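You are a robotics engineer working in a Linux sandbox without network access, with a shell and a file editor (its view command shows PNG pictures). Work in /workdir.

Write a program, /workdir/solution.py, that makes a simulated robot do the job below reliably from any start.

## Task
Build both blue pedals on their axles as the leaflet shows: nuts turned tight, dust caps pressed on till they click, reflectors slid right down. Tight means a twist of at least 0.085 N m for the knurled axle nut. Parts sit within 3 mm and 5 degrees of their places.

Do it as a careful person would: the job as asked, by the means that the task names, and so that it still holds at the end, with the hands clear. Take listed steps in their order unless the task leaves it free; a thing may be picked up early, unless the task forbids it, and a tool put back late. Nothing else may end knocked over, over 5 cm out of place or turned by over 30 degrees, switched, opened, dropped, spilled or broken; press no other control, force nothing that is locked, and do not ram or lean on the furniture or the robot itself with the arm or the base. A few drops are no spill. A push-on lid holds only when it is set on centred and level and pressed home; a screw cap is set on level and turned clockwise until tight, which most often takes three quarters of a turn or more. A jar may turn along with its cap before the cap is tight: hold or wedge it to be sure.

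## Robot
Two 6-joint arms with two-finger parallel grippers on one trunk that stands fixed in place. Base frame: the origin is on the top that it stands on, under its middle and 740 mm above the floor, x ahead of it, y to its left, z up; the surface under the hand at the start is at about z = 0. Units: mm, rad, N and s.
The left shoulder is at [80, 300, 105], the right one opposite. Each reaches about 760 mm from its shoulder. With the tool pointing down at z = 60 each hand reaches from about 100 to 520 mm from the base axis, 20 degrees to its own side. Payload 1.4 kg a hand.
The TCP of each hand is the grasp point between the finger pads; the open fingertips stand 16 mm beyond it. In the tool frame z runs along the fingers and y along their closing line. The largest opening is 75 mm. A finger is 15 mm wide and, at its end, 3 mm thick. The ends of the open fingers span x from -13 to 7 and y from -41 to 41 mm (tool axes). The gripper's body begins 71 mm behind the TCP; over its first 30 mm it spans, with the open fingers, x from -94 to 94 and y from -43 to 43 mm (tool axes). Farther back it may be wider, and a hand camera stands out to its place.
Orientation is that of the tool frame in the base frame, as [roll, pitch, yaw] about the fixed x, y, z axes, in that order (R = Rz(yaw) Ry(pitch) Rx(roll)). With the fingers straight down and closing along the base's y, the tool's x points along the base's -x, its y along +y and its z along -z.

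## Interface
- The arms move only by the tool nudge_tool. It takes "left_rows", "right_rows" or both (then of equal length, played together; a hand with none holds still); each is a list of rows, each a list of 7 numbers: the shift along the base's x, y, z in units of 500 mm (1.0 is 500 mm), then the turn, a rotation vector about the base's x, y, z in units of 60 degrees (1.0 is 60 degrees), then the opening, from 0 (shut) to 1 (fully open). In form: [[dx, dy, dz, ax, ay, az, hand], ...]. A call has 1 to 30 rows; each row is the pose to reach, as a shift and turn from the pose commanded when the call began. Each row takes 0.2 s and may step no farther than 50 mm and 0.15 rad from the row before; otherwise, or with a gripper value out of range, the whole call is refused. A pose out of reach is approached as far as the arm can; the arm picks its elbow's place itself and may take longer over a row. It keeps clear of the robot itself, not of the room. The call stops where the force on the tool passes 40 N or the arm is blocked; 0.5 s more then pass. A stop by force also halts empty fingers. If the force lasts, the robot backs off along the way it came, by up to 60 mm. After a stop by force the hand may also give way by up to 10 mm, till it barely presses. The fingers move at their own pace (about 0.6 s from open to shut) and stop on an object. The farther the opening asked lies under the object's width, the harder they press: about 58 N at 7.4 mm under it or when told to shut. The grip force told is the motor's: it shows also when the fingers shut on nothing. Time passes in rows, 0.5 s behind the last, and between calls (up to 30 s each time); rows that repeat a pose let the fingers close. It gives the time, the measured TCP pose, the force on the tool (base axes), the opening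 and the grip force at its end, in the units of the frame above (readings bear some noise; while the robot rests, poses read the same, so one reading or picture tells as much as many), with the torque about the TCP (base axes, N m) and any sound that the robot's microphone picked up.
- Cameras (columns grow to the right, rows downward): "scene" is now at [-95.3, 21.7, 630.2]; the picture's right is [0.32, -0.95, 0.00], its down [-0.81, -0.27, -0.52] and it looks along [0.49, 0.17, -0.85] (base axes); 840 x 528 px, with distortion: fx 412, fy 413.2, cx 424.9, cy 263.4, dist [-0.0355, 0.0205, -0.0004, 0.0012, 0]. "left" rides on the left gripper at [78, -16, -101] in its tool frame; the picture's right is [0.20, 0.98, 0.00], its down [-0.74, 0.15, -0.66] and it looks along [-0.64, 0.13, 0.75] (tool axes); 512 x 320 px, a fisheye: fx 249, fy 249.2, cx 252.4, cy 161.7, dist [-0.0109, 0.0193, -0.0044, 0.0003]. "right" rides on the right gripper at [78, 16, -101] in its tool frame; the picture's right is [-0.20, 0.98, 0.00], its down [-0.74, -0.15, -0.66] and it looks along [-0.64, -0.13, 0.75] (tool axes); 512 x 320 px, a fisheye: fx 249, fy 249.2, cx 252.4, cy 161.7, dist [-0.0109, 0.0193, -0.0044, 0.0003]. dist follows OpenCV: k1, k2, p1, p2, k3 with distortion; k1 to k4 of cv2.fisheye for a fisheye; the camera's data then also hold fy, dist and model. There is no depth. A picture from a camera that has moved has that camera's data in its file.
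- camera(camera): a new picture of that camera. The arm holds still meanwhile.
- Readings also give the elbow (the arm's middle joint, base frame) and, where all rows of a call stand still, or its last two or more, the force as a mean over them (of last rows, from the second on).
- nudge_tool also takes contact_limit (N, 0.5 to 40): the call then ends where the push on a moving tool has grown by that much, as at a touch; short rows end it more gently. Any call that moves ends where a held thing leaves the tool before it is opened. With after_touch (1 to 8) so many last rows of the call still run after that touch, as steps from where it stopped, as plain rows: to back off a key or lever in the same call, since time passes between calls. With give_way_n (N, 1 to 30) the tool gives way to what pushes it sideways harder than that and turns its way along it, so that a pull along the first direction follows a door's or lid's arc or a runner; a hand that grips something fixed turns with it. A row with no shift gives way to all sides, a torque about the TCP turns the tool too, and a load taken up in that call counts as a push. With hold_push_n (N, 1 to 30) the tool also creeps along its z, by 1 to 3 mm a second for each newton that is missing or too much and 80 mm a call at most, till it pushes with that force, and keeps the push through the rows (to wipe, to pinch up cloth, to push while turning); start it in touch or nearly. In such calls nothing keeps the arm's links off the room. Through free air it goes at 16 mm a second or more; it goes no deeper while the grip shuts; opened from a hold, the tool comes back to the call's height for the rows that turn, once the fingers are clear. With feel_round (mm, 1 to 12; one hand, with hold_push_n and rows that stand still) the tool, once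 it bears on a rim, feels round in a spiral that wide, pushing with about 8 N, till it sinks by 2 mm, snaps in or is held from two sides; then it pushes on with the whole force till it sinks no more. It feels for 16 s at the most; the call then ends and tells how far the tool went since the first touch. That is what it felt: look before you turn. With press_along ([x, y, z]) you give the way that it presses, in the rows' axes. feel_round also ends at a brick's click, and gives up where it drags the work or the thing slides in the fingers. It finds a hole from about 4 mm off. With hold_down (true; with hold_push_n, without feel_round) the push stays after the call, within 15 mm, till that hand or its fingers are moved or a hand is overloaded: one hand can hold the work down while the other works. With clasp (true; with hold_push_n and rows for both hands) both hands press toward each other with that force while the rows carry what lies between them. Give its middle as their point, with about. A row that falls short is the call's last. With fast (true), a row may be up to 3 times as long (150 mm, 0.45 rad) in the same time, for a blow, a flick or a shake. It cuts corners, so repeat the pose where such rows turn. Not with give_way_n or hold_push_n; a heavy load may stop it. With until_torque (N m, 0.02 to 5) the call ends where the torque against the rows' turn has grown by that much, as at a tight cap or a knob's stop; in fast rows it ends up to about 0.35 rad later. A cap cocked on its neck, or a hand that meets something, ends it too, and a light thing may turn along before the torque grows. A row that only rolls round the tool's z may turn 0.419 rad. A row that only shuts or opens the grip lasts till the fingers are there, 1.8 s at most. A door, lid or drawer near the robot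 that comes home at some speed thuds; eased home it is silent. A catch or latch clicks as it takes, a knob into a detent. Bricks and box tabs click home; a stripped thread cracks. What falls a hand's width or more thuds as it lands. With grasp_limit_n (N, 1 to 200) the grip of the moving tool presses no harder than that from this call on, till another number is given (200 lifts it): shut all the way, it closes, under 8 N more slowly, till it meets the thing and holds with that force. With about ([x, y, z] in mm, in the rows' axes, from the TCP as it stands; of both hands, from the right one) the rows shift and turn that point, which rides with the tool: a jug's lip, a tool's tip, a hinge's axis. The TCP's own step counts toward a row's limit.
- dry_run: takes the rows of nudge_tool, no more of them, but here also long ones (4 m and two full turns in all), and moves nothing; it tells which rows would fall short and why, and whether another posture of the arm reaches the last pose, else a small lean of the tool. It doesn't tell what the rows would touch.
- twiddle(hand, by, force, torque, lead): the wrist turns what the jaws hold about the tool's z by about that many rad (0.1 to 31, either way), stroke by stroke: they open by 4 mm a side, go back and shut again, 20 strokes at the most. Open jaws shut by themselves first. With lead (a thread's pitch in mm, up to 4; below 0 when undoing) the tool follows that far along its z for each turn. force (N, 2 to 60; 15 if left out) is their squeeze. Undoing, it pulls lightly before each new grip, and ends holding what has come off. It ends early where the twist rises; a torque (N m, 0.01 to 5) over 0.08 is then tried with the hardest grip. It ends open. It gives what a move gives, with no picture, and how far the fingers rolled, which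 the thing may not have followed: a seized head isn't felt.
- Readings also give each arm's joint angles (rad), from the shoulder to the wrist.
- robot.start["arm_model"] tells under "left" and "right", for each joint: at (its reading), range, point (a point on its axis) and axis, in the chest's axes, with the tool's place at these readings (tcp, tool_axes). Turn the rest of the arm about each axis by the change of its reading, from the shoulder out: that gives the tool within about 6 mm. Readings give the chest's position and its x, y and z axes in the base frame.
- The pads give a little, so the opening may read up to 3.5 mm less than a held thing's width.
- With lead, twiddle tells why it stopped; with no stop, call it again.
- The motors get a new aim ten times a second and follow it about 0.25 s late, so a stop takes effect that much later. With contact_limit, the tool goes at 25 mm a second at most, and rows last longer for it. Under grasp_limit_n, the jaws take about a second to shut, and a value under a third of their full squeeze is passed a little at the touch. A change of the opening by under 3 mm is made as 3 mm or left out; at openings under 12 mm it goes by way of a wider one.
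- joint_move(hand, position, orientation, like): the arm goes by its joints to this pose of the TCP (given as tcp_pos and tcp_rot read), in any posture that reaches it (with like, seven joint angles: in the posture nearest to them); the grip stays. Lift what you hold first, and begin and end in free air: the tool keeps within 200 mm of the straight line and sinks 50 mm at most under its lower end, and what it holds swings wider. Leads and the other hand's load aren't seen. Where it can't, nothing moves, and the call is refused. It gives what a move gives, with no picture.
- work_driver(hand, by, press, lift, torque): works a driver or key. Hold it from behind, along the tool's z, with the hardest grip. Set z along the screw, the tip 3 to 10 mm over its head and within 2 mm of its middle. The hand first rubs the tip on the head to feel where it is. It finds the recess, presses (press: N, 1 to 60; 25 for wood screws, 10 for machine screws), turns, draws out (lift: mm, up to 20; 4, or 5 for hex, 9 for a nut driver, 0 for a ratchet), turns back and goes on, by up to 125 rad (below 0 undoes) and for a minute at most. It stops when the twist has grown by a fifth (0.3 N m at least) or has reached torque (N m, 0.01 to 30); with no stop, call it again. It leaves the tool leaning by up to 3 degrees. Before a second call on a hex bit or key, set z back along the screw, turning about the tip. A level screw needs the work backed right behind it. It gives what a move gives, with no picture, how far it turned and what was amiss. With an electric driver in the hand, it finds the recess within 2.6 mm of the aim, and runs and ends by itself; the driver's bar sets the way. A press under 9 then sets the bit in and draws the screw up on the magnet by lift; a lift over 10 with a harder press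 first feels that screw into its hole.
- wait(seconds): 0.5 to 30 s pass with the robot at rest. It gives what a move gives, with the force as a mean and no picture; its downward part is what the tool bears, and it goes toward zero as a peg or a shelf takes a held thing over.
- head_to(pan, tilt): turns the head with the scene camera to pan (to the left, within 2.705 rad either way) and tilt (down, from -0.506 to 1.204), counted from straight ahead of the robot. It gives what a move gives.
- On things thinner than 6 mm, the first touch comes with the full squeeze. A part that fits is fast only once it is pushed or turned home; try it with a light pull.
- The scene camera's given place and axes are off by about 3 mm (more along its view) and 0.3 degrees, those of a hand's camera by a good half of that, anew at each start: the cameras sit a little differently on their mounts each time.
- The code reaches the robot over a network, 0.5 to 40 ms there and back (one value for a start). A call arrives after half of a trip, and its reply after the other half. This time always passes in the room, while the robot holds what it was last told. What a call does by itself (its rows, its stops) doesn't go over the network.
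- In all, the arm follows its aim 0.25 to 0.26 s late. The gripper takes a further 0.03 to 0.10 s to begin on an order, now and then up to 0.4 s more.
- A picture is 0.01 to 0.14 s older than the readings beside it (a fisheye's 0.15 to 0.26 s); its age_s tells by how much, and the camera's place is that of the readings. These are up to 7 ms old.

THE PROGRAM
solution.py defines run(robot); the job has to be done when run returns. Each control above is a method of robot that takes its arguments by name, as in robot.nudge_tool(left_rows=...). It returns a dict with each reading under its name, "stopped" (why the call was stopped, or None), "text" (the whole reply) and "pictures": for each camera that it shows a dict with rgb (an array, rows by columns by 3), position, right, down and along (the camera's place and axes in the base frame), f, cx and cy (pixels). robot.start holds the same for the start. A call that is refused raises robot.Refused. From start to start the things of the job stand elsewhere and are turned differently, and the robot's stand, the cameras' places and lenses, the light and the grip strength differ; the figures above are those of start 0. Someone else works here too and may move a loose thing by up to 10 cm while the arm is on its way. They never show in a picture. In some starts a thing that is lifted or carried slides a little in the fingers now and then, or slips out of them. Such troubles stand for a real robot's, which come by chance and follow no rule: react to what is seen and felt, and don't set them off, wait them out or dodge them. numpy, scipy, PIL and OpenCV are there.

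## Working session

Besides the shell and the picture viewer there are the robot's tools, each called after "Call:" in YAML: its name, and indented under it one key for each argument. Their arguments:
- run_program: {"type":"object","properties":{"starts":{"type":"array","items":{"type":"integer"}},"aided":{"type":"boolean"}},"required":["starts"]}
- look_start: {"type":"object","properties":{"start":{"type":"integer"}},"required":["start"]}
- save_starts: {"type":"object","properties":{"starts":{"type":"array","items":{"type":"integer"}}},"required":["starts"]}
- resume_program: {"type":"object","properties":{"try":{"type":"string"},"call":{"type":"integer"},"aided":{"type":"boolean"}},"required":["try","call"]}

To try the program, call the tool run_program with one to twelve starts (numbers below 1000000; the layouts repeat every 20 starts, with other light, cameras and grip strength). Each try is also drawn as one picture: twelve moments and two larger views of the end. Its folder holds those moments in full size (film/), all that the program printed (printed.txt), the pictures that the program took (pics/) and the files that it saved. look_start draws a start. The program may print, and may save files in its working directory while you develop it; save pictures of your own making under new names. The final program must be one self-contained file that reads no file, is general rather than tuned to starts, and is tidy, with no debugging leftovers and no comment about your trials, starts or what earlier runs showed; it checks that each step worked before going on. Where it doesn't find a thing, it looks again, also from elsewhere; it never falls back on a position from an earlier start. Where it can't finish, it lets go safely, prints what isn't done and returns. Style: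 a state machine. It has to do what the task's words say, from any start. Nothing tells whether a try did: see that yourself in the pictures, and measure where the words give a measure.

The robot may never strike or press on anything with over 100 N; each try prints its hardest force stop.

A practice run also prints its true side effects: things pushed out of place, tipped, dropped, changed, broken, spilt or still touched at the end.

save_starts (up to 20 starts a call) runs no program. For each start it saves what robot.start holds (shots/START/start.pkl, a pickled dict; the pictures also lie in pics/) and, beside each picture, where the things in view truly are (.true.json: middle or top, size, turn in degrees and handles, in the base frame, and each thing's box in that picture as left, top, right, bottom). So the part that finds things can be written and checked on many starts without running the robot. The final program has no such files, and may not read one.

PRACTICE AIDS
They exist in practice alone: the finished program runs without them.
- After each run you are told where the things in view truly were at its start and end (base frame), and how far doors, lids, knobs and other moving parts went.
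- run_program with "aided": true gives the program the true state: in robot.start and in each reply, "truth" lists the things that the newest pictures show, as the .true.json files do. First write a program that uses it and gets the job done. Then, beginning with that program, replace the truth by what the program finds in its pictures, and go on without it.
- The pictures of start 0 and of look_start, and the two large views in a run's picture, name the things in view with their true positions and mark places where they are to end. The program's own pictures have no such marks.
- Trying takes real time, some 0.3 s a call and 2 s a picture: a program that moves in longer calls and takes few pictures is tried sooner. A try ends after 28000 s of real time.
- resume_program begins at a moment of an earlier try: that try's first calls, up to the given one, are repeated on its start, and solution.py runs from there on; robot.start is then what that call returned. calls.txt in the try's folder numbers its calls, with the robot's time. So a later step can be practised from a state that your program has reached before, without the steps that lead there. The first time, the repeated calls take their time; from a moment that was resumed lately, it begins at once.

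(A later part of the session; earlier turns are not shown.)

```bash
cd /workdir && cat src/a_base.py src/g_hand.py
```

```text
"""Builds two pedals on their axles: bearings, bodies, nuts, dust caps and reflectors.

Each picture refines one estimate of where the things and the hands truly are (World). A Hand moves
an arm to true poses. Job is the state machine that works through the leaflet and checks each step.
Lengths are in mm, angles in rad.
"""
from collections import namedtuple
from itertools import product

import cv2
import numpy as np
from scipy.ndimage import gaussian_filter1d
from scipy.optimize import linear_sum_assignment
from scipy.spatial import ConvexHull
from scipy.spatial.transform import Rotation

SIDES = ("left", "right")
UP = np.array([0.0, 0.0, 1.0])


# ---------------------------------------------------------------- poses

def turn(vector):
    """Rotation matrix of a rotation vector."""
    return cv2.Rodrigues(np.array(vector, float))[0]


def turn_of(matrix):
    """Rotation vector of a rotation matrix."""
    return Rotation.from_matrix(matrix[:3, :3]).as_rotvec()


def frame(position=(0, 0, 0), rotation=None):
    pose = np.eye(4)
    pose[:3, 3] = position
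    if rotation is not None:
        pose[:3, :3] = rotation
    return pose


def upright(x, y, z=0.0, yaw=0.0):
    return frame((x, y, z), turn(UP * yaw))


def nudged(six):
    return frame(six[:3], turn(six[3:]))


def inverse(pose):
    return frame(-pose[:3, :3].T @ pose[:3, 3], pose[:3, :3].T)


def carry(pose, points):
    return np.asarray(points, float) @ pose[:3, :3].T + pose[:3, 3]


def shifted(pose, shift):
    return frame(pose[:3, 3] + shift, pose[:3, :3])


def difference(goal, pose):
    """Shift and turn, in outer axes, that lead from pose to goal."""
    return np.r_[goal[:3, 3] - pose[:3, 3], turn_of(goal[:3, :3] @ pose[:3, :3].T)]


def between(first, last, share):
    step = difference(last, first) * share
    return frame(first[:3, 3] + step[:3], turn(step[3:]) @ first[:3, :3])


def yaw_of(pose):
    return np.arctan2(pose[1, 0], pose[0, 0])


def level(pose):
    return upright(*pose[:3, 3], yaw_of(pose))


def wrapped(angle, period=2 * np.pi):
    return (angle + period / 2) % period - period / 2


def unit(vectors):
    return vectors / (np.linalg.norm(vectors, axis=-1, keepdims=True) + 1e-12)


def tool_axes(heading, lean, roll=0.0):
    """Fingers down, leaning out toward heading, then rolled about themselves."""
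    return turn(UP * heading) @ turn((0, -lean, 0)) @ np.diag([-1.0, 1, -1]) @ turn(UP * roll)


# ---------------------------------------------------------------- arms

class Arm:
    """Kinematics of one arm, its readings and the command that it was last given."""

    JOINTS = [0, 1, 3, 4, 5, 6]
    STIFFNESS = np.array([80.0, 80, 80, 10, 10, 10])
    FRICTION = np.array([8.0, 2, 19, 23, 15, 13]) / 1000
    FRICTION_BY_LOAD = np.array([0.0, 3.2, 0, 0, 0, 0]) / 1000
    SAG = np.array([0.0, 3, 4, 0, 0, 0]) / 1000
    BACKLASH = np.array([3.2, 1.4, 0.6, 1.2, 2.4, 1.5]) / 1000

    def __init__(self, start, side):
        model = start["arm_model"][side]
        chest = np.array(start["chest position"], float).round()
        self.side = side
        self.home = np.array(model["at"])[self.JOINTS]
        self.limits = np.array(model["range"])[self.JOINTS]
        self.points = np.array(model["point"])[self.JOINTS] + chest
        self.axes = unit(np.array(model["axis"])[self.JOINTS])
        self.rest = frame(np.array(model["tcp"]) + chest,
                          Rotation.from_matrix(np.array(model["tool_axes"]).T).as_matrix())
        self.foot = self.points[0]
        self.read(start)
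        self.command, self.in_step = self.q.copy(), False
        self.opening = self.width
        self.play = np.zeros(6)

    def chain(self, q):
        """Tool pose, and each joint's axis and place."""
        rotation, shift = np.eye(3), np.zeros(3)
        axes, points = np.empty((6, 3)), np.empty((6, 3))
        for i in range(6):
            axes[i] = rotation @ self.axes[i]
            points[i] = rotation @ self.points[i] + shift
            rotation = rotation @ turn(self.axes[i] * (q[i] - self.home[i]))
            shift = points[i] - rotation @ self.points[i]
        return frame(shift, rotation) @ self.rest, axes, points

    def pose(self, q):
        return self.chain(q)[0]

    def jacobian(self, q, point=None):
        tool, axes, points = self.chain(q)
        point = tool[:3, 3] if point is None else point
        return np.vstack([np.cross(axes, point - points).T, axes.T])

    def joints_for(self, goal, q=None):
        """Joint angles that reach a pose, or None."""
        if q is None:
            heading = np.arctan2(*(goal[:3, 3] - self.foot)[1::-1])
            roll = wrapped(np.arctan2(-goal[1, 0], -goal[0, 0]) - heading)
            q = self.home.copy()
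            q[0], q[5] = heading * self.axes[0, 2], roll * np.sign(self.axes[5, 2])
        for _ in range(40):
            tool, axes, points = self.chain(q)
            error = difference(goal, tool)
            if np.abs(error[:3]).max() < 2e-3 and np.abs(error[3:]).max() < 2e-5:
                return q
            jacobian = np.vstack([np.cross(axes, tool[:3, 3] - points).T, axes.T])
            step = np.linalg.lstsq(jacobian, error, rcond=None)[0]
            q = q + step * min(1.0, 0.4 / np.abs(step).max())
        return None

    def room(self, q):
        """Distance of the nearest joint from its limit."""
        return -1.0 if q is None else min((q - self.limits[:, 0]).min(), (self.limits[:, 1] - q).min())

    def weight_torque(self, q):
        tool, axes, points = self.chain(q)
        masses = ((1, 1.3, (points[1] + points[2]) / 2), (2, 1.0, (points[2] + points[3]) / 2),
                  (3, 0.45, (points[3] + points[4]) / 2), (4, 0.4, points[5]),
                  (5, 0.7, carry(tool, (-25, 0, -105))))
        torque = np.zeros(6)
        for link, mass, centre in masses:
            lever = centre - points[:link + 1]
            torque[:link + 1] += mass * 9.81e-3 * (axes[:link + 1, 1] * lever[:, 0] - axes[:link + 1, 0] * lever[:, 1])
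        return torque

    def read(self, reply):
        """Blend the rounded pose and joint readings into one set of joint angles."""
        told = frame(reply[self.side + "_tcp_pos"],
                     Rotation.from_euler("xyz", reply[self.side + "_tcp_rot"]).as_matrix())
        q = np.array(reply[self.side + "_joint angles"], float)[self.JOINTS]
        weights = 1 / np.r_[[0.12] * 3, [0.0008] * 3, [0.0006] * 6]
        rows = np.vstack([self.jacobian(q), np.eye(6)]) * weights[:, None]
        error = np.r_[difference(told, self.pose(q)), np.zeros(6)] * weights
        self.q = q + np.linalg.lstsq(rows, error, rcond=None)[0]
        self.width = float(reply[self.side + "_width"])
        self.grip = float(reply[self.side + "_gripper_force"])

    def friction(self, q):
        """How far each command has to lead its joint before that slides."""
        return self.FRICTION + self.FRICTION_BY_LOAD * np.abs(self.weight_torque(q))

    def take_up_play(self, start, commands):
        """Follow where each link sits in its backlash, from -1 to 1, through a move that began at start."""
        place, link, friction = start, start + self.play * self.BACKLASH, self.friction(self.q)
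        for command in commands:
            place = np.clip(place, command + self.SAG - friction, command + self.SAG + friction)
            dragged = np.clip(link, place - self.BACKLASH, place + self.BACKLASH)
            link = np.where(np.abs(place - self.q) > 0.006, dragged, link)
        self.play = np.clip((link - self.q) / self.BACKLASH, -1, 1)

    def rows(self, commands, openings):
        """Rows of nudge_tool for a list of joint commands."""
        origin = self.pose(self.command)
        scale = np.r_[[500.0] * 3, [np.radians(60)] * 3]
        return [(difference(self.pose(q), origin) / scale).tolist() + [float(np.clip(opening / 75, 0, 1))]
                for q, opening in zip(commands, openings)]


# ---------------------------------------------------------------- moving a hand

class Trouble(Exception):
    """A step did not go as planned."""


class Hand:
    """Moves one arm to true poses, making up for the friction and play of its soft joints."""

    DOWNWARD = np.array([1, 1, 1, -1, 1, 1])

    def __init__(self, robot, world, side):
        self.robot, self.world, self.side, self.arm = robot, world, side, world.arms[side]
        self.extra_lead = np.array([-Arm.BACKLASH, Arm.BACKLASH])
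        self.held = None
        self.sounds, self.bumps = [], []

    @property
    def pose(self):
        return self.world.pose(self.side)

    @property
    def q(self):
        return self.world.angles(self.side)

    @property
    def own(self):
        """Pose of the held thing in the tool's axes."""
        return inverse(self.pose) @ self.world.pose(self.held)

    @property
    def pads(self):
        """The middle of the pads in the held thing's axes: y along their closing line, z along the thing."""
        tool = inverse(self.own)
        return upright(*carry(tool, PADS), np.arctan2(-tool[0, 1], tool[1, 1]))

    @property
    def overhang(self):
        """How much lower on the held thing the fingertips are than planned."""
        return max(0.0, GRIPS[self.held.kind][0] - carry(inverse(self.own), (7, 0, 16))[2])

    @property
    def heard_click(self):
        return any("snap" in sound or "click" in sound for sound in self.sounds)

    def grips(self, thing):
        """Whether the fingers are as far apart as a thing is wide."""
        return -3.8 < self.arm.width - GRIPS[thing.kind][1] < 2

    def joints(self, pose, seed=None):
        q = self.world.joints_for(self.side, pose, self.q if seed is None else seed)
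        if self.arm.room(q) < 0.005:
            raise Trouble("a pose is out of reach")
        return q

    def outlook(self, outward, reach, height, lean, roll=0):
        """Joint angles for a place about the arm's foot; degrees count away from the other arm."""
        heading, roll = np.radians([outward, roll]) * (1 if self.side == "left" else -1)
        place = carry(upright(*self.arm.foot[:2], 0, heading), (reach, 0, height))
        return self.arm.joints_for(frame(place, tool_axes(heading, np.radians(lean), roll)))

    def points(self, width=None):
        """Points of the gripper and of what it holds, in the tool's axes."""
        points = gripper_points(self.side, self.arm.width if width is None else width)
        if self.held:
            edges = np.vstack([solid.edges[::3, :3] for solid in self.held.shape.solids])
            points = np.vstack([points, carry(self.own, edges)])
        return points

    # ---- commands

    def leading(self, q, ways=0.0):
        """The command that draws each joint to q from one side, or lets it rest there."""
        low, high = self.extra_lead
        command = q - Arm.SAG + (high + low) / 2 + ways * (self.arm.friction(q) + (high - low) / 2)
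        return np.clip(command, self.arm.limits[:, 0] + 0.003, self.arm.limits[:, 1] - 0.003)

    def learn(self, goal, ways):
        """Lead further next time where a sliding joint fell short."""
        miss = difference(self.arm.pose(goal), self.arm.pose(self.q))
        if np.linalg.norm(miss[:3]) > 22 or np.linalg.norm(miss[3:]) > 0.1:
            self.arm.in_step = False
            raise Trouble("something holds the arm back")
        short = np.clip(goal - self.q, -0.008, 0.008) * np.abs(ways)
        self.extra_lead[np.int32(ways > 0), range(6)] += short / 5
        self.extra_lead = np.clip(self.extra_lead, -0.018, 0.018)

    def send(self, commands, opening=None, **options):
        """Play joint commands as rows; a stop resets the commands of both arms."""
        arm, steps, last = self.arm, [], self.arm.command
        arm.opening = arm.opening if opening is None else opening
        for command in commands:
            step = difference(arm.pose(command), arm.pose(last))
            count = int(max(np.linalg.norm(step[:3]) / 32, np.linalg.norm(step[3:]) / 0.11,
                            np.abs(command - last).max() / 0.13)) + 1
            steps += list(np.linspace(last, command, count + 1)[1:])
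            last = command
        for first in range(0, len(steps), 30):
            part = steps[first:first + 30]
            rows = arm.rows(part, [arm.opening] * len(part))
            reply = self.robot.nudge_tool(**{self.side + "_rows": rows}, **options)
            self.world.read(self.side, reply, part)
            self.sounds.append(str(reply.get("heard")))
            if reply["stopped"] or "out of reach" in reply["text"]:
                for each in self.world.arms.values():
                    each.command, each.in_step = each.q, False
                raise Trouble(reply["stopped"] or "the arm fell short")
            arm.command = part[-1]
        return reply

    def get_in_step(self, q):
        """Give the arm an absolute command, so that the rows count from a known one."""
        told = self.arm.pose(q)
        reply = self.robot.joint_move(hand=self.side, position=told[:3, 3].tolist(),
                                      orientation=Rotation.from_matrix(told[:3, :3]).as_euler("xyz").tolist(),
                                      like=np.insert(q, 2, 0.0).tolist())
        self.world.read(self.side, reply)
        self.arm.command, self.arm.in_step = q, True

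    def meets_robot(self, q):
        """Whether the robot would stop short of these joint angles, to keep clear of its own body."""
        above = self.lifted(q, 80) - np.eye(6)[2] * 0.2
        rows = self.arm.rows([above, self.leading(q, 1.5 * self.DOWNWARD)], [45, 45])
        return "body" in self.robot.dry_run(**{self.side + "_rows": rows})["text"]

    def follow(self, path, opening=None, rest=3):
        """Draw the joints along a path; tells the reply and the way that each joint went last."""
        place, ways, commands = self.q, np.zeros(6), []
        for index, q in enumerate(path):
            ahead = path[min(index + 2, len(path) - 1)] - place
            wanted = np.sign(np.where(np.abs(q - place) > 0.002, q - place, ahead * (np.abs(ahead) > 0.002)))
            ways = np.where(wanted != 0, wanted, ways)
            if not commands:
                commands.append(self.leading(place, 0.85 * ways))
            place = np.where(ways != 0, q, place)
            commands.append(self.leading(place, ways))
        return self.send(commands + commands[-1:] * rest, opening), ways

    # ---- moves

    def through(self, poses):
        """Move the tool through poses that lie close together."""
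        path = [self.q]
        for pose in poses:
            path.append(self.joints(pose, path[-1]))
        return self.follow(path[1:])[0]

    def glide(self, goal, pace=4.0):
        """Move the tool straight to a pose."""
        first = self.pose
        step = difference(goal, first)
        count = int(max(np.linalg.norm(step[:3]), 150 * np.linalg.norm(step[3:])) / pace) + 1
        return self.through([between(first, goal, share) for share in np.linspace(0, 1, count + 1)[1:]])

    def lifted(self, q, rise):
        """Joint angles with the tool higher up: straight above if the arm can, else by its shoulder."""
        tool = self.world.tool_at(self.side, q)
        higher = self.world.joints_for(self.side, shifted(tool, UP * rise), q)
        if self.arm.room(higher) > min(0.05, self.arm.room(q) - 0.01):
            return higher
        return q - np.eye(6)[1] * rise / max(np.linalg.norm((tool[:3, 3] - self.arm.foot)[:2]), 200)

    def rise(self, least=0.0):
        """Draw the tool and what it holds up out of whatever is round them."""
        gap = Room(self.world).gaps(carry(self.pose, self.points()))[2]
        rises = np.linspace(0, max(least, 8 - gap), int(max(least, 8 - gap) / 6) + 2)[1:]
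        if rises[-1] > 0:
            self.follow([self.lifted(self.q, rise) for rise in rises])

    def comes_loose(self):
        """Pull lightly; tells whether the held thing follows."""
        self.relax()
        before = self.pose[2, 3]
        self.follow([self.lifted(self.q, rise) for rise in (5, 10, 15, 20)])
        if self.pose[2, 3] > before + 7:
            return True
        self.relax()
        return False

    def route(self, goal, opening):
        """Corners of a way over everything between, and over where a pedal body might have been put."""
        room, start = Room(self.world), self.q
        points = np.vstack([self.points(), self.points(opening)])

        def placed(q):
            return carry(self.world.tool_at(self.side, q), points)

        firsts, lasts = ([self.lifted(q, max(0, height - placed(q)[:, 2].min())) for height in range(90, 280, 15)]
                         for q in (start, goal))
        pairs = sorted(product(range(len(firsts)), repeat=2), key=lambda pair: (max(pair), -min(pair)))
        shares = np.linspace(0, 1, int(np.abs(goal - start).max() / 0.03) + 2)
        for margin, (first, last) in product((16, 6), ((firsts[i], lasts[j]) for i, j in pairs)):
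            ends = [min(room.clearance(placed(q)), margin) for q in (start, goal)]
            needed = np.interp(shares, (0, 0.15, 0.85, 1), (ends[0], margin, margin, ends[1]))
            if all(room.clearance(placed(first + (last - first) * share)) >= least
                   for share, least in zip(shares, needed)):
                return [start, first, last, goal]
        raise Trouble("no free way")

    def travel(self, goal, opening=None):
        """Go to joint angles through free air."""
        corners = self.route(goal, opening)
        legs = [(one, other) for one, other in zip(corners, corners[1:]) if np.abs(other - one).max() > 1e-3]
        path = [q for one, other in legs
                for q in np.linspace(one, other, int(np.abs(other - one).max() / 0.07) + 2)[1:]]
        ways = self.follow(path or [goal], opening)[1]
        if legs:
            self.learn(goal, ways * (np.abs(goal - legs[-1][0]) > 0.03))

    def park(self):
        parked = self.outlook(20, 270, 215, 18)
        if np.abs(parked - self.q).max() > 0.08:
            self.travel(parked)

    def settle(self, goal, within, point=(0, 0, 10), tries=8):
        """Come down to a pose, each joint from its side, till a point of the tool is where it should be."""
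        q, ways = self.joints(goal), self.DOWNWARD
        for attempt in range(tries):
            back, end = q - 0.012 * ways, self.leading(q, ways)
            self.send([self.leading(back, -ways)] * 2 + list(np.linspace(self.leading(back, ways), end, 4)) + [end] * 3)
            self.learn(q, ways)
            miss = carry(self.pose, point) - carry(goal, point)
            if np.linalg.norm(miss * (1, 1, 0.4)) < within * (1 + attempt / tries):
                break

    def press(self, goal, force):
        """Push the held thing straight down where it stands, by bending each joint as that force would."""
        q = self.joints(goal)
        levers = self.arm.jacobian(q, carry(self.arm.pose(q), self.own[:3, 3]))[2] / 1000
        command = self.leading(q, self.DOWNWARD * [0, 1, 1, 1, 0, 0]) - force * levers / Arm.STIFFNESS
        return self.send(list(np.linspace(self.arm.command, command, 4)[1:]) + [command] * 3)

    def relax(self):
        """Stop pushing."""
        self.send(list(np.linspace(self.arm.command, self.leading(self.q), 6)[1:]) + [self.leading(self.q)])
        self.send([self.leading(self.q)] * 2)

    def shut(self, force):
        self.send([self.leading(self.q)] * 7, 0, grasp_limit_n=force)

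    def open(self, width):
        self.send([self.leading(self.q)] * 4, width)

    def take(self, thing):
        """From now on a thing rides between the pads, square to them."""
        picture = self.look(thing)
        own = inverse(self.pose) @ self.world.pose(thing)
        axes = turn(np.cross(own[:3, 2], unit(own[:3, 2] * (1, 0, 1)))) @ own[:3, :3]
        if thing.kind == "reflector":
            axes = turn(np.cross(axes[:, 0], (0, np.sign(axes[1, 0]), 0))) @ axes
        pinched = UP * (GRIPS[thing.kind][0] + 3)
        base = frame(carry(own, pinched) * (1, 0, 1) - axes @ pinched, axes)
        self.held = self.world.put(thing, base, [0, 0, 0, 0, 0, 0.02], self.side)
        self.world.loosen(thing, [0.6, 0.15, 0.3, 0.003, 0.01 if thing.kind == "body" else 0.004, 0.003], self.pads)
        self.world.observe(picture, [thing])

    # ---- looking

    def look(self, without=None):
        """Take a picture, and take in what it shows of the known things."""
        picture = self.world.picture(self.side, self.robot.camera(camera=self.side)["pictures"][self.side])
        things = [thing for thing in self.world.things if thing is not without]
        self.world.observe(picture, things + self.world.fingers[self.side])
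        return picture

    def watch(self):
        """Look, and see whether the held thing has slid."""
        if not self.grips(self.held):
            raise Trouble("the " + self.held.kind + " has slipped out")
        picture = self.look(self.held)
        slides = ((1.5, 4, 0.06), (4, 6.5, 0.2)) if self.held.kind in OBLONG else ((0.9, 1.3, 0.01), (1.5, 4, 0.01))
        for across, along, pitch in slides:
            spread = [across, 0.1, along, 0.003, pitch, 0.02]
            if self.world.seek(picture, self.held, spread, self.pads, gain=0.13, refine=False):
                break
```

```bash
cd /workdir && cat src/e_find.py src/h_plan.py src/f_room.py
```

```text
# ---------------------------------------------------------------- finding things on the table

CELL = 2.0
TABLE_GRID = np.mgrid[70:650:CELL, -440:440:CELL].transpose(1, 2, 0)

# kind: channel, its change from the table's value, and the height, length and width of the patch that it makes
PATCHES = {"jig": ("wood", 30, 19, 260, 64), "rack": ("wood", 25, 10, 370, 36), "body": ("blue", 90, 40, 70, 36),
           "cap": ("wood", -50, 12, 26, 26), "nut": ("steel", 25, 8, 16, 16), "red": ("red", 12, 7, 20, 20),
           "green": ("green", 12, 6, 18, 18), "reflector": ("orange", 50, 25, 16, 16)}


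def relief(world, things):
    """How high these things stand in each cell."""
    heights = np.zeros(TABLE_GRID.shape[:2], np.float32)
    for thing in things:
        pose = world.pose(thing)
        for solid in thing.shape.solids:
            corners, patch = carry(pose, solid.corners), np.zeros_like(heights)
            cells = np.int32((corners[:, :2] - TABLE_GRID[0, 0])[:, ::-1] / CELL * 16)
            cv2.fillConvexPoly(patch, cv2.convexHull(cells), corners[:, 2].max(), shift=4)
            heights = np.maximum(heights, patch)
    return heights


def top_view(world, picture, heights):
    """Evenly lit colours at these heights, the cells that no known thing hides, and how unlike the table they are."""
    shape = TABLE_GRID.shape[:2]
    rays = carry(inverse(world.pose(picture)), np.dstack([TABLE_GRID, np.broadcast_to(heights, shape)]).reshape(-1, 3))
    pixels = picture.pixels(rays)
    to_parts, depth = (world.depth(picture, unit(rays), world.x, world.known(*kinds)) for kinds in (GRIPS, BOARDS))
    free = (picture.shows(pixels) & np.isinf(to_parts) & (depth > np.linalg.norm(rays, axis=1) + 5)).reshape(shape)
    colours = sampled(picture.rgb, pixels.reshape(TABLE_GRID.shape))
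    smooth = cv2.GaussianBlur(colours, (0, 0), 1.0)
    unlike = np.abs(smooth @ Picture.CHANNELS["steel"]) * Picture.TABLE.sum() / (smooth.sum(2) + 10)
    bare = np.float32(free & np.isinf(depth).reshape(shape) & (unlike < 14))[..., None]
    around = cv2.blur(np.dstack([colours * bare, bare]), (61, 61)) + 0.01 * np.r_[Picture.TABLE, 1]
    return np.float32(colours * Picture.TABLE * around[..., 3:] / around[..., :3]), free, unlike


def clutter_heights(world, picture):
    """A careful guess of how high unknown things stand: leaflets rise steeply, the rest lies low."""
    colours, free, unlike = top_view(world, picture, 0.0)
    free = cv2.erode(np.uint8(free), np.ones((7, 7)))
    strange = cv2.morphologyEx(free * (unlike > 24), cv2.MORPH_OPEN, np.ones((4, 4)))
    paper = strange * (colours.min(2) > 115) * (TABLE_GRID[..., 0] > 400)
    paper, leaflets = cv2.morphologyEx(paper, cv2.MORPH_OPEN, np.ones((6, 6))), np.zeros_like(strange)
    for outline in cv2.findContours(paper, cv2.RETR_EXTERNAL, cv2.CHAIN_APPROX_SIMPLE)[0]:
        if cv2.contourArea(outline) > 400:
            cv2.fillConvexPoly(leaflets, cv2.convexHull(outline), 1)
    return 25.0 * (strange | leaflets) + 3.5 * CELL * cv2.distanceTransform(leaflets, cv2.DIST_L2, 3)


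def seeds(world, picture, kind, count):
    """Poses at which a view from above has the patch that a kind of thing would make."""
    channel, change, height, length, width = PATCHES[kind]
    floors = relief(world, world.known(*BOARDS)) * (length < 30)
    colours, free, unlike = top_view(world, picture, floors + height)
    view = np.float32(np.clip((colours - Picture.TABLE) @ Picture.CHANNELS[channel] / change, -0.3, 1) * free)
    crowd = np.maximum(view, cv2.morphologyEx(np.uint8(free & (unlike > 24)), cv2.MORPH_OPEN, np.ones((14, 14))))
    reach = int(length / 2 / CELL) + 8
    cells = np.mgrid[-reach:reach + 1, -reach:reach + 1].transpose(1, 2, 0) * CELL
    yaws = [0.0] if length == width else np.arange(0, np.pi, 24 / length)
    scores = []
    for yaw in yaws:
        beyond = np.abs(cells @ turn(UP * yaw)[:2, :2]) - [length / 2, width / 2]
        beyond = np.linalg.norm(cells, axis=2) - length / 2 if length == width else beyond.max(2)
        inner, outer = beyond < 0, (beyond > 3) & (beyond < 12)
        scores.append(cv2.filter2D(view, -1, inner / inner.sum()) - cv2.filter2D(crowd, -1, outer / outer.sum()))
    open_table = cv2.dilate(np.float32(world.clutter), np.ones((length // 8,) * 2)) < 50
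    open_table &= (floors < 25) & (np.abs(TABLE_GRID[..., 1]) < 385)
    best, turned = np.max(scores, axis=0) * open_table, np.argmax(scores, axis=0)
    best = np.where(world.refuted(kind, TABLE_GRID), 0, best)
    for _ in range(count):
        cell = np.unravel_index(best.argmax(), best.shape)
        if best[cell] < 0.15:
            return
        yield upright(*TABLE_GRID[cell], floors[cell], yaws[turned[cell]])
        best[np.linalg.norm(TABLE_GRID - TABLE_GRID[cell], axis=2) < width] = 0


def on_table(shift, yaw):
    """Spread of a thing that stands on the table."""
    return [shift, shift, 0.02, 1e-4, 1e-4, yaw]


def find(world, picture, thing):
    """Take a thing into the world where it matches a picture best; tells whether it is there."""
    kind, best = thing.kind, (0.5, None)
    spread = {"jig": on_table(4, 0.04), "rack": [14, 5, 0.02, 1e-4, 1e-4, 0.04], "body": on_table(8, 0.25),
              "reflector": on_table(8, 0.4)}.get(kind, on_table(4, 1e-4))
    turns = np.arange(4) * np.pi / 4 if kind in ("body", "reflector") else [0.0]
    taken = [world.pose(other)[:2, 3] for other in world.known(*GRIPS) if kind in GRIPS]
    for seed in list(seeds(world, picture, kind, 16 if len(turns) == 1 else 4)):
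        for yaw in turns:
            world.put(thing, seed @ upright(0, 0, 0, yaw), spread)
            x, _, match, evidence = world.fit(picture, [thing])
            score, pose = match[0] * evidence[0] / (evidence[0] + 1), world.pose(thing, x)
            if score > best[0] and all(np.linalg.norm(pose[:2, 3] - place) > 15 for place in taken):
                best = score, pose
        if best[0] > 0.65:
            break
    world.drop(thing)
    if best[1] is not None:
        world.observe(picture, [world.put(thing, best[1], spread)], 0.0)
    return best[1] is not None


def find_tipped(world, picture, body):
    """The same for a pedal body that leans on something or lies flat."""
    shape, camera, best = body.shape, world.pose(picture), (0.55, None)
    taken = [carry(world.pose(other), shape.middle) for other in world.known("body")]
    inside = [(x, 0, z) for x in (-SLOT_SPACING, 0, SLOT_SPACING) for z in (10, 25, 40, 55)]

    def put(pose):
        world.loosen(world.put(body, pose, np.zeros(6)), [10, 10, 2, 0.2, 0.05, 0.25], inverse(pose) @ level(pose))
        return [body]

    for seed, yaw, tilt in product(seeds(world, picture, "body", 4), np.arange(8) * np.pi / 4, (0.52, 1.05, 1.57)):
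        axes, sight = seed[:3, :3] @ turn(UP * yaw) @ turn((tilt, 0, 0)), carry(seed, shape.middle) - camera[:3, 3]
        height = ((shape.middle - shape.corners) @ axes[2]).max()
        middle = camera[:3, 3] + sight * (height - camera[2, 3]) / sight[2]
        x, _, match, evidence = world.fit(picture, put(frame(middle, axes) @ frame(-shape.middle)))
        score, pose = match[0] * evidence[0] / (evidence[0] + 1), world.pose(body, x)
        pixels = picture.pixels(carry(inverse(camera) @ pose, inside))
        red, green, blue = np.median(sampled(picture.rgb, pixels[None])[0], axis=0)
        apart = all(np.linalg.norm(carry(pose, shape.middle) - place) > 22 for place in taken)
        if score > best[0] and blue > 1.2 * max(red, green) and apart:
            best = score, pose
    world.drop(body)
    if best[1] is not None:
        world.observe(picture, put(best[1]), 0.0)
    return best[1] is not None


# ---------------------------------------------------------------- choosing a hand and a grip

FINGER_ROOM = 14.0
LEANS = np.radians([12, 18, 24, 30, 36])
HEADINGS = np.radians(np.arange(-180, 180, 15))
BETWEEN_ARMS = np.array([260.0, 0.0])

Transfer = namedtuple("Transfer", "cost thing seat hand lean first last")


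class Seat:
    """A place for one part, with the heights of its foot where it enters, is let go and comes to rest."""

    def __init__(self, world, kind, carrier, base, heights):
        self.world, self.kind, self.carrier, self.base = world, kind, carrier, base
        self.entry, self.low, self.home = heights
        self.part, self.fastened = None, kind not in ("nut", "cap")

    def pose(self, height):
        pose = level(self.world.pose(self.carrier) @ self.base)
        pose[2, 3] = height
        return pose

    def spread(self, shift, rise, tilt, yaw):
        """How far off a thing may sit here; on the table it can neither rise nor tilt."""
        return on_table(shift, yaw) if self.carrier is None else [shift, shift, rise, tilt, tilt, yaw]

    def place_of(self, thing):
        """Where the foot of a thing is: across the seat, and its height."""
        return carry(inverse(self.pose(0)), self.world.pose(thing)[:3, 3])

    def blocked_by(self, thing):
        return thing.carrier not in SIDES and np.linalg.norm(self.place_of(thing)[:2]) < 8

    def vacant(self):
        return not any(self.blocked_by(thing) for thing in self.world.known(self.kind))

    def fits(self, thing):
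        """Whether a thing is somewhere on its way into the seat."""
        place = self.place_of(thing)
        return np.linalg.norm(place[:2]) < 2.5 and self.home - 4 < place[2] < self.entry + 4

    def holds(self, thing):
        """Whether a thing rests in the seat; a nut may still be at the start of its thread."""
        pose = inverse(self.pose(0)) @ self.world.pose(thing)
        top = {"nut": self.low + 1.3, "green": self.home + 2.8}.get(self.kind, self.home + 2)
        square = self.kind not in OBLONG or abs(wrapped(yaw_of(pose), np.pi)) < 0.12
        return self.fits(thing) and pose[2, 3] < top and pose[2, 2] > 0.995 and square


def rack_seats(world, kind):
    return [Seat(world, kind, rack, upright(x, 0), (24, z, z))
            for rack in world.known("rack") for x, z in RACK_PLACES.get(kind, [])]


def free_slots(world, thing):
    """The empty slots of the rack, if the thing is a reflector."""
    return [seat for seat in rack_seats(world, thing.kind) if thing.kind == "reflector" and seat.vacant()]


def spots(world, thing, near, yaw):
    """Free places on the table for a thing, near a point."""
    room, size = Room(world, [thing]), np.abs(thing.shape.corners[:, :2]).max()
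    places = sorted([near, *lattice((160, 490, 12), (-300, 300, 21), (0, 0, 1))[:, :2]],
                    key=lambda place: np.linalg.norm(place - near))
    free = [(x, y) for x, y in places
            if room.gaps(circle(x, y, 0, size + 5)[:, :3])[3] > -11 and room.gaps(np.array([[x, y, 0]]))[5] > -27]
    heights = (8, max(0, 1 - GRIPS[thing.kind][0]), 0)
    return [Seat(world, thing.kind, None, upright(x, y, 0, yaw), heights) for x, y in free[:12]]


def footing(world, thing):
    """The level pose of a thing, raised as far as it takes to keep the fingertips off what it stands on."""
    return shifted(level(world.pose(thing)), UP * max(0.0, 2 - GRIPS[thing.kind][0]) * (thing.carrier is None))


def grip_pose(kind, heading, lean):
    """The tool, leaning toward heading, on a thing that stands at the origin."""
    axes = tool_axes(heading, lean)
    tip = carry(upright(0, 0, 0, heading), (4.8 * lean - 5, 0, GRIPS[kind][0]))
    return frame(tip - axes @ (7, 0, 16), axes)


def stance_cost(hand, room, poses, width, target=None):
    """How awkward it is for a hand to take these poses, one after the other, and to see a target from them."""
    points, q, cost = gripper_points(hand.side, width), None, 0.0
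    for pose in poses:
        q = hand.world.joints_for(hand.side, pose, q)
        spare, placed = hand.arm.room(q), carry(pose, points)
        clearance = room.clearance(placed) if spare > 0.06 else 0
        from_robot = min(np.linalg.norm(placed[:, :2] - post, axis=1).min() for post in (hand.arm.foot[:2], (0, 0)))
        if clearance <= 0 or from_robot < 50 or from_robot < 110 and hand.meets_robot(q):
            return np.inf
        reach, doubt = np.linalg.norm((pose[:3, 3] - hand.arm.foot)[:2]), 0
        if target is not None:
            sight = np.linspace(target, (pose @ hand.world.mounts[hand.side])[:3, 3], 40)[3:]
            likeness = [difference(pose, bump) / ([30] * 3 + [0.3] * 3) for bump in hand.bumps]
            doubt = (room.gaps(sight)[1] < 0) + sum(np.exp(-like @ like) for like in likeness)
        cost = max(cost, 0.06 / spare + 1.5 / clearance + 0.5 * q[5] ** 2 + max(0, reach - 450) / 120
                   + max(0, 1 - from_robot / 110) + 3 * doubt)
    return cost


def outward(hand, pose):
    """Heading from the arm's foot to a pose, counted from that pose's own axes."""
    return np.arctan2(*(pose[:3, 3] - hand.arm.foot)[1::-1]) - yaw_of(pose)


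def stances(hand, room, kind, pose, rises, lean, target=None):
    """Cost of each heading, counted from the thing's own axes, for gripping it at a pose and above."""
    costs = np.full(len(HEADINGS), np.inf)
    for index, heading in enumerate(HEADINGS):
        across_faces = abs(wrapped(heading - np.pi / 2, np.pi)) < 1e-6
        if abs(wrapped(heading - outward(hand, pose))) < 1.75 and (kind != "reflector" or across_faces):
            tool = level(pose) @ grip_pose(kind, heading, lean)
            costs[index] = stance_cost(hand, room, [shifted(tool, UP * rise) for rise in rises],
                                       GRIPS[kind][1] + FINGER_ROOM, target)
    return costs


def transfers(hands, things, seats):
    """The easiest transfer of each thing to each seat."""
    world, kind = hands[0].world, things[0].kind
    rooms, empty = {thing: Room(world, [thing]) for thing in things}, Room(world, things)
    hover = SHAPES[kind].height - GRIPS[kind][0] + 25
    turned = (np.abs(wrapped(HEADINGS[:, None] - HEADINGS, np.pi)) > 1e-6) & (kind in OBLONG)
    best = {pair: Transfer(np.inf, *pair, None, 0, 0, 0) for pair in product(things, seats)}
    for hand, lean in product(hands, LEANS):
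        ends = {seat: stances(hand, empty, kind, seat.pose(seat.entry), (15, max(seat.low - seat.entry, -60)), lean)
                for seat in seats}
        for thing in things:
            top = carry(world.pose(thing), UP * thing.shape.height)
            starts = stances(hand, rooms[thing], kind, footing(world, thing), (0, hover), lean, top)
            for seat in seats:
                costs = np.where(turned, np.inf, starts[:, None] + ends[seat]) + 2 * lean
                first, last = np.unravel_index(costs.argmin(), costs.shape)
                if costs.min() < best[thing, seat].cost:
                    best[thing, seat] = Transfer(costs.min(), thing, seat, hand, lean, HEADINGS[first], HEADINGS[last])
    return best


def next_transfer(hands, things, seats):
    """The easiest transfer in the easiest way of sharing the things out among the seats."""
    best = transfers(hands, things, seats)
    costs = np.array([[min(best[thing, seat].cost, 100) for seat in seats] for thing in things])
    return min((best[things[row], seats[column]] for row, column in zip(*linear_sum_assignment(costs))),
               key=lambda transfer: transfer.cost)


def stopover(hands, thing, seat):
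    """A transfer to a place from which a thing may be easier to bring to its seat."""
    places = free_slots(seat.world, thing) or spots(seat.world, thing, BETWEEN_ARMS, yaw_of(seat.pose(0)))
    options = [move for move in transfers(hands, [thing], places).values() if np.isfinite(move.cost)]
    if not options:
        raise Trouble("no hand can take the " + thing.kind)
    return min(options, key=lambda move: move.cost)


def ways_back(move, origin):
    """Transfers that put a held thing down near where it came from, the best first."""
    hand, thing, options = move.hand, move.thing, []
    room, yaw = Room(hand.world), outward(hand, upright(*origin)) - move.last
    for spot in free_slots(hand.world, thing) + spots(hand.world, thing, origin, yaw):
        costs = stances(hand, room, thing.kind, spot.pose(spot.entry), (30, spot.low - spot.entry + 4), move.lean)
        costs[(np.abs(wrapped(HEADINGS - move.last, np.pi)) > 1e-6) & (thing.kind in OBLONG)] = np.inf
        if np.isfinite(costs.min()):
            options.append(move._replace(cost=costs.min(), seat=spot, last=HEADINGS[costs.argmin()]))
    return sorted(options, key=lambda option: (option.seat.carrier is None, option.cost))


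def righting_way(pose, heading, lean):
    """Three poses of the tool that come down on a tipped body's collar, and three that lead it over its foot."""
    first = pose @ frame(UP * 76, tool_axes(heading, lean))
    above = unit(UP - first[:3, 1] * first[2, 1])
    last = frame((*carry(pose, UP * 8)[:2], 74), turn(np.cross(above, UP)) @ first[:3, :3])
    halfway = shifted(between(first, last, 0.5), UP * (2 + 0.3 * np.linalg.norm((last - first)[:2, 3])))
    way = [shifted(first, above * 42), shifted(first, above * 22), first, halfway, shifted(last, UP * 6), last]
    return [pads @ frame(-PADS) for pads in way]


def best_righting(hands, body):
    """The easiest grip by which a tipped body can be stood up."""
    world, options = hands[0].world, []
    room, pose = Room(world, [body]), world.pose(body)
    for hand, heading, lean in product(hands, HEADINGS, np.radians(np.arange(-84, 135, 6))):
        way = righting_way(pose, heading, lean)
        _, askew, down = -way[0][2, :3]
        if down > 0.65 and abs(askew) < 0.6:
            cost = stance_cost(hand, room, way, GRIPS["body"][1] + FINGER_ROOM, carry(pose, UP * body.shape.height))
            if np.isfinite(cost):
                options.append(Transfer(cost + 2 * abs(askew) - 3 * down, body, None, hand, lean, heading, heading))
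    if not options:
        raise Trouble("no hand can stand the body up")
    return min(options, key=lambda move: move.cost)


def best_view(hands, seat):
    """A hand, and a pose for it from which its camera sees into a seat."""
    room, views = Room(seat.world), []
    pose = seat.pose(seat.entry + SHAPES[seat.kind].height - GRIPS[seat.kind][0] + 15)
    for hand, lean in product(hands, LEANS):
        costs = stances(hand, room, seat.kind, pose, (0,), lean)
        views.append((costs.min(), hand, pose @ grip_pose(seat.kind, HEADINGS[costs.argmin()], lean)))
    cost, hand, tool = min(views, key=lambda view: view[0])
    return (hand, tool) if np.isfinite(cost) else None


def best_turning(hands, seat):
    """Hand, lean and headings for the longest easy clockwise stroke on the nut of a seat."""
    room, pose, best = Room(seat.world, [seat.part]), seat.pose(seat.home), (0.0,)
    for hand, lean in product(hands, LEANS):
        sides = []
        for step in np.radians([5, -5]):
            heading = outward(hand, pose)
            for _ in range(12):
                tool = pose @ grip_pose("nut", heading + step, lean)
                if stance_cost(hand, room, [tool, shifted(tool, UP * 22)], GRIPS["nut"][1] + FINGER_ROOM) > 2.6:
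                    break
                heading += step
            sides.append(heading)
        merit = sides[0] - sides[1] - 1.5 * lean + 1
        if sides[0] - sides[1] > 0.5 and merit > best[0]:
            best = merit, hand, lean, *sides
    if not best[0]:
        raise Trouble("no hand can turn the nut")
    return best[1:]


# ---------------------------------------------------------------- room to move

def lattice(*spans):
    return np.stack(np.meshgrid(*(np.linspace(*span) for span in spans)), axis=-1).reshape(-1, 3)


def gripper_points(side, width):
    """Points on the fingers, the gripper, its camera and the wrist, in the tool's axes."""
    points = []
    for sign, finger in FINGERS.items():
        blade = np.vstack([solid.edges[::2, :3] for solid in finger.solids[:3]] + [finger.solids[0].corners])
        root = lattice((-94, 10, 14), (-4 * sign, 26 * sign, 5), (-46, -46, 1))
        points.append(np.vstack([blade, root]) + (0, sign * width / 2, 0))
    camera = -16 if side == "left" else 16
    points += [lattice((-94, 12, 13), (-44, 44, 11), (-62, -62, 1)),
               lattice((-97, 12, 13), (-44, 44, 11), (-71, -71, 1)),
               lattice((10, 66, 8), (camera - 10, camera + 10, 3), (-104, -104, 1)),
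               lattice((66, 98, 5), (camera - 12, camera + 12, 4), (-96, -120, 4)),
               lattice((-97, -12, 4), (-40, 40, 4), (-90, -140, 3)),
               lattice((-115, -10, 4), (-32, 32, 3), (-150, -260, 4))]
    return np.vstack(points)


class Room:
    """Heights of everything that stands on the table, grown by several margins."""

    MARGINS = (1, 3, 6, 10, 16, 26)

    def __init__(self, world, without=()):
        standing = [thing for thing in world.things if thing not in without and thing.carrier not in SIDES]
        heights = np.float32(np.maximum(world.clutter, relief(world, standing)))
        discs = [cv2.getStructuringElement(cv2.MORPH_ELLIPSE, (int(margin / CELL) * 2 + 1,) * 2)
                 for margin in self.MARGINS]
        self.heights = np.array([cv2.dilate(heights, disc) + margin for disc, margin in zip(discs, self.MARGINS)])

    def gaps(self, points):
        """For each margin, how far the points stay above what is under them."""
        cells = np.clip(np.rint((points[:, :2] - TABLE_GRID[0, 0]) / CELL).astype(int), 0,
                        np.array(TABLE_GRID.shape[:2]) - 1)
        return (points[:, 2] - self.heights[:, cells[:, 0], cells[:, 1]]).min(1)

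    def clearance(self, points):
        """The widest margin that these points keep."""
        kept = (self.gaps(points) > 0).sum()
        from_head_pole = np.linalg.norm(points[:, :2], axis=1).min() - 40
        return min(self.MARGINS[kept - 1] if kept else 0, from_head_pole)
```

```bash
cd /workdir && cat dev/z1.py dev/z2.py dev/build.sh dev/dryall.sh dev/nn.sh dev/ed.py; cat dev/rec.py
```

```text
GRIPS['collar'] = (10.0, 26.3)
def until(job, state, name):
    while state.__name__ != name: state = state()
    return state
def knock(job, thing, rng):
    w = job.world; room = Room(w, [thing]); P = level(w.pose(thing)); best = (np.inf,)
    for sign in (-1, 1):
        area = carry(P, lattice((-43, 43, 20), (14 * sign, 95 * sign, 20), (1.5, 1.5, 1)))
        busy = 5 * (room.gaps(area)[0] < 0)
        for hand, lean, hd in product(job.hands, LEANS[:3], rad([0, 30, -30])):
            poses = [P @ frame((0, sign * y, z)) @ grip_pose('body', outward(hand, P) + hd, lean) for y, z in ((-30, 40), (-30, 3), (12, 3), (12, 40))]
            c = stance_cost(hand, room, poses, 0) + busy + rng.random()
            if c < best[0]: best = c, hand, poses
    if len(best) == 1: return
    _, hand, poses = best; job.work_with(hand); hand.travel(hand.joints(poses[0], w.joints_for(hand.side, poses[0])), 0); hand.look()
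    for p in poses[1:]: hand.glide(p)
    w.drop(thing); note('KNOCKED', P[:3, 3], best[0])
def truths(job):
    return [(u['centre'], u.get('tilt')) for u in Recorder.me.log[-1][2].get('truth', []) if u['name'] == 'pedal body']
def main(robot):
    job = Job(robot); w = job.world; rng = np.random.default_rng(int(robot.start['pictures']['scene']['rgb'].sum()))
    until(job, job.unfold, 'choose'); job.calibrate(); job.steps = ['body']
    for thing in w.known('body'):
      try:
        knock(job, thing, rng); job.seats_for('body')
        until(job, job.survey, 'choose')
        for t in w.known('body'): note('FOUND', carry(w.pose(t), (0, 0, 39)), w.pose(t)[:3, 2] * 100, true_of(w, t))
        for t in w.known('body'):
            P = w.pose(t)
            if P[2, 2] > 0.5: continue
            room = Room(w, [t]); base = lambda: shifted(level(w.pose(t) @ frame((0, 0, 76.5))), -UP * 14)
            opts = [(stance_cost(h, room, [shifted(base() @ grip_pose('collar', hd, lean), UP * r) for r in (0, 40, 90)], 38) + lean, h, hd, lean) for h, hd, lean in product(job.hands, rad([90, -90]), LEANS[:3]) if abs(wrapped(hd - outward(h, P))) < 1.8]
            c, h, hd, lean = min(opts, key=lambda o: o[0]); note('GRIP', c, h.side, deg(hd), deg(lean), 'top out' if (base()[:3, :3] @ (np.cos(hd), np.sin(hd), 0)) @ P[:3, 2] > 0 else 'top in')
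            if np.isinf(c): continue
            at = lambda r: shifted(base() @ grip_pose('collar', hd, lean), UP * r)
            job.work_with(h); h.travel(h.joints(at(45), w.joints_for(h.side, at(0))), 38); job.sees(t, leeway(P, 3, 0.1))
            h.settle(at(23), 0.7); job.sees(t, leeway(P, 2, 0.05)); h.glide(at(0)); h.glide(at(0))
            F = float(rng.choice([1, 2, 3, 5, 8])); h.shut(F); h.shut(F); h.look(t); note('SHUT', F, h.arm.width, h.arm.grip, truths(job)); top = at(0); w.drop(t)
            for r in (25, 50, 70, 85):
                h.glide(shifted(top, UP * r), 3); h.look(); note('UP', r, h.arm.width, h.arm.grip, h.pose[:3, 3], truths(job))
            for _ in range(3):
                robot.wait(seconds=6); h.look(); note('WAIT', Recorder.me.log[-1][2].get(h.side + '_width'), truths(job))
            h.glide(shifted(top, UP * 58), 3); h.open(40); h.rise(40); h.look(); note('DOWN', truths(job))
      except Trouble as e:
        note('XX', e); job.hand.held = None; job.recover()

main1 = main
def main(robot):
    n = int(os.getcwd().split('start')[-1].split('/')[0]) if 'start' in os.getcwd() else int(os.environ['N'])
    if n < 1000: return main1(robot)
    job = Job(robot); w = job.world; until(job, job.unfold, 'choose'); job.calibrate()
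    for k in ('red', 'body', 'green', 'nut'): job.seats[k] = job.seats_for(k)[n % 2:][:1]
    job.steps = job.steps[:4]; until(job, job.choose, 'finish')
    _, nut, seat, hand, lean, first, last = job.move
    tool = lambda hd, r=0: seat.pose(job.height() + r) @ grip_pose('nut', hd, lean)
    tw = lambda r: r[hand.side + '_ft_torque'][2]
    swing = lambda a, b, r=0: hand.through([tool(a + (b - a) * s, r) for s in np.linspace(0, 1, int(abs(b - a) / 0.09) + 2)[1:]])
    hand.glide(tool(last)); swing(last, first)
    hand.shut(40); hs = np.arange(first, last, -rad(4)); note('STEPS 40', [tw(swing(a, b)) for a, b in zip(hs, hs[1:])]); hand.open(28); at = hs[-1]
    for force, r in ((40, 0), (60, 0), (40, -2)):
        out = []
        for e in rad(np.arange(0, 41, 5)):
            swing(at, last + e + rad(40), r); hand.shut(force); a = swing(last + e + rad(40), last + e, r); b = hand.send([hand.arm.command] * 8); out.append((tw(a), tw(b), hand.arm.width, a[hand.side + '_force'])); hand.open(28); at = last + e
        note('ENDS', force, r, '\n   ' + '\n   '.join(map(str, out)))
    hand.rise(20)
import os
#!/bin/bash
cd /workdir; cat src/[a-z]_*.py dev/rec.py "$@" > solution.py; python3 -c "import ast;ast.parse(open('solution.py').read())"
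#!/bin/bash
cd /workdir; export OMP_NUM_THREADS=1 OPENBLAS_NUM_THREADS=1
seq 0 19 | xargs -P2 -I{} sh -c 'timeout 250 python3 dev/sim.py {} > /tmp/d{}.txt 2>&1'
for i in $(seq 0 19); do echo "$i: $(grep -c XX /tmp/d$i.txt) XX; $(grep '== approach' /tmp/d$i.txt | awk '{printf "%s%s%s ", substr($4,1,3), substr($5,1,1), $7}') $(tail -2 /tmp/d$i.txt | tr '\n' ' ')"; done
#!/bin/bash
# nn.sh RUN FROM TO : notes between two call numbers
awk -v a=$2 -v b=$3 '{n=substr($1,2)+0} n>=a && n<=b' /workdir/runs/$1/notes.txt | grep -v "seek \(jig\|rack\)" | sed 's/  */ /g; s/\[ /[/g; s/ \]/]/g; s/-0\. /0 /g; s/-0\.\]/0]/g; s/\. / /g; s/\.\]/]/g; s/moved \[0 0 0\] \[0 0 0\] //' | cut -c1-${4:-170}
def sub(f,a,b,n=1):
    f='/workdir/'+f; s=open(f).read(); assert s.count(a)>=1,(f,a); assert n==0 or s.count(a)==n,(f,s.count(a),a); open(f,'w').write(s.replace(a,b))


import pickle, time
np.set_printoptions(precision=1, suppress=True, linewidth=200)
rad = np.radians; deg = np.degrees
PREFIX = None
_print = print
def print(*a, **k):
    if not Recorder.quiet: _print(*a, **k)
class Recorder:
    quiet = False; me = None
    def __init__(s, robot):
        s.r = robot; s.Refused = getattr(robot, 'Refused', ValueError); Recorder.me = s
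        s.prefix = pickle.load(open('/workdir/runs/%s/log.pkl' % PREFIX[0], 'rb'))[:PREFIX[1] + 1] if PREFIX and type(robot).__name__ != 'Replay' else []
        s.start = s.prefix[0][2] if s.prefix else robot.start; s.log = [('start', {}, s.start)]; Recorder.quiet = bool(s.prefix); s.notes = []
    def __getattr__(s, name):
        def f(**k):
            if len(s.log) < len(s.prefix):
                assert s.prefix[len(s.log)][0] == name, ('prefix diverges', len(s.log)); rep = s.prefix[len(s.log)][2]
            else: rep = getattr(s.r, name)(**k)
            s.log.append((name, k, rep)); Recorder.quiet = len(s.log) < len(s.prefix)
            if rep.get('heard') or rep.get('stopped'): note('   !!', rep.get('heard'), rep.get('stopped'))
            return rep
        return f
def note(*a):
    r = Recorder.me; line = '#%d ' % (len(r.log) - 1) + ' '.join(str(v) for v in a); r.notes.append(line)
    if type(r.r).__name__ in ('Replay', 'Dry'): print(line)
NAMES = {'large red bearing': 'red', 'small green bearing': 'green', 'pedal body': 'body', 'pedal reflector': 'reflector', 'knurled axle nut': 'nut', 'pedal dust cap': 'cap'}
def true_of(w, t):
    T = [u for u in Recorder.me.log[-1][2].get('truth', []) if NAMES.get(u['name']) == t.kind]
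    if not T or t not in w.things: return ''
    p = w.pose(t); c = carry(p, (0, 0, {'red': 4, 'green': 3.5, 'body': 39, 'nut': 5.5, 'cap': 10.5, 'reflector': 32}[t.kind]))
    u = min(T, key=lambda u: np.linalg.norm(u['centre'] - c))
    return 'true-est %s z %s tilt %s est %.1f' % (u['centre'] - c, u.get('foot_top_z'), u.get('tilt'), deg(np.arccos(min(1, p[2, 2]))))
def _wrap_state(name):
    f = getattr(Job, name)
    def g(s):
        m = s.move
        note('==', name, '' if m is None or name not in ('approach', 'tighten') else '%s %s cost %.1f lean %.0f %.0f %.0f from %s' % (m.thing.kind, m.hand.side, m.cost, deg(m.lean), deg(m.first), deg(m.last), s.world.pose(m.thing)[:3, 3]))
        try: return f(s)
        except Exception as e: note('   XX', repr(e)); raise
    g.__name__ = name; setattr(Job, name, g)
for _n in 'unfold survey search calibrate approach grasp bring align insert press_home release check tamp stand_up set_down let_go tighten recover finish'.split(): _wrap_state(_n)
_seek = World.seek; _fit = World.fit; FITS = []
def fit(w, *a):
    r = _fit(w, *a); FITS.extend(r[2][:1]); return r
World.fit = fit
_take = Hand.take
def take(h, t):
    b = h.world.pose(t); _take(h, t); note('   take', t.kind, '%.2f' % FITS[-1], 'at', h.world.pose(t)[:3, 3], 'moved', difference(h.world.pose(t), b)[:3], 'w', h.arm.width, h.arm.grip, true_of(h.world, t))
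Hand.take = take
_learn = Hand.learn
def learn(h, goal, ways):
    if np.abs(goal - h.q).max() > 0.02: note('   short', (goal - h.q) * 1000, ways)
    _learn(h, goal, ways)
Hand.learn = learn
def seek(w, pic, t, *a, **k):
    b = w.pose(t); FITS.clear(); m = _seek(w, pic, t, *a, **k); d = difference(w.pose(t), b)
    note('   seek', t.kind, 'seen' if m else 'UNSEEN', '/'.join('%.2f' % v for v in FITS), 'at', w.pose(t)[:3, 3], 'moved', d[:3], deg(d[3:]), true_of(w, t))
    if type(Recorder.me.r).__name__ == 'Replay': Recorder.me.r.seen(w, pic, t.kind)
    return m
World.seek = seek
_glide = Hand.glide
def glide(h, goal, *a):
    r = _glide(h, goal, *a); note('   glide to z %.1f miss' % goal[2, 3], -difference(goal, h.pose)[:3], 'F', r[h.side + '_force'], 'w', h.arm.width); return r
Hand.glide = glide
_press = Hand.press
def press(h, goal, force):
    r = _press(h, goal, force); note('   press', force, h.world.pose(h.held)[:3, 3], 'F', r[h.side + '_force']); return r
Hand.press = press
_open = Hand.open
def hopen(h, width):
    r = Recorder.me.log[-1][2]; note('   open', r.get(h.side + '_ft_torque'), 'grip', h.arm.grip, h.arm.width); return _open(h, width)
Hand.open = hopen
_run = run
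def run(robot):
    r = Recorder(robot); t0 = time.time(); c0 = time.process_time()
    try: main(r) if 'main' in globals() else _run(r)
    finally:
        if type(robot).__name__ not in ('Replay', 'Dry'):
            pickle.dump(r.log, open('log.pkl', 'wb')); open('notes.txt', 'w').write('\n'.join(r.notes) + '\n'); print('real %.0f s, cpu %.0f s' % (time.time() - t0, time.process_time() - c0))
```

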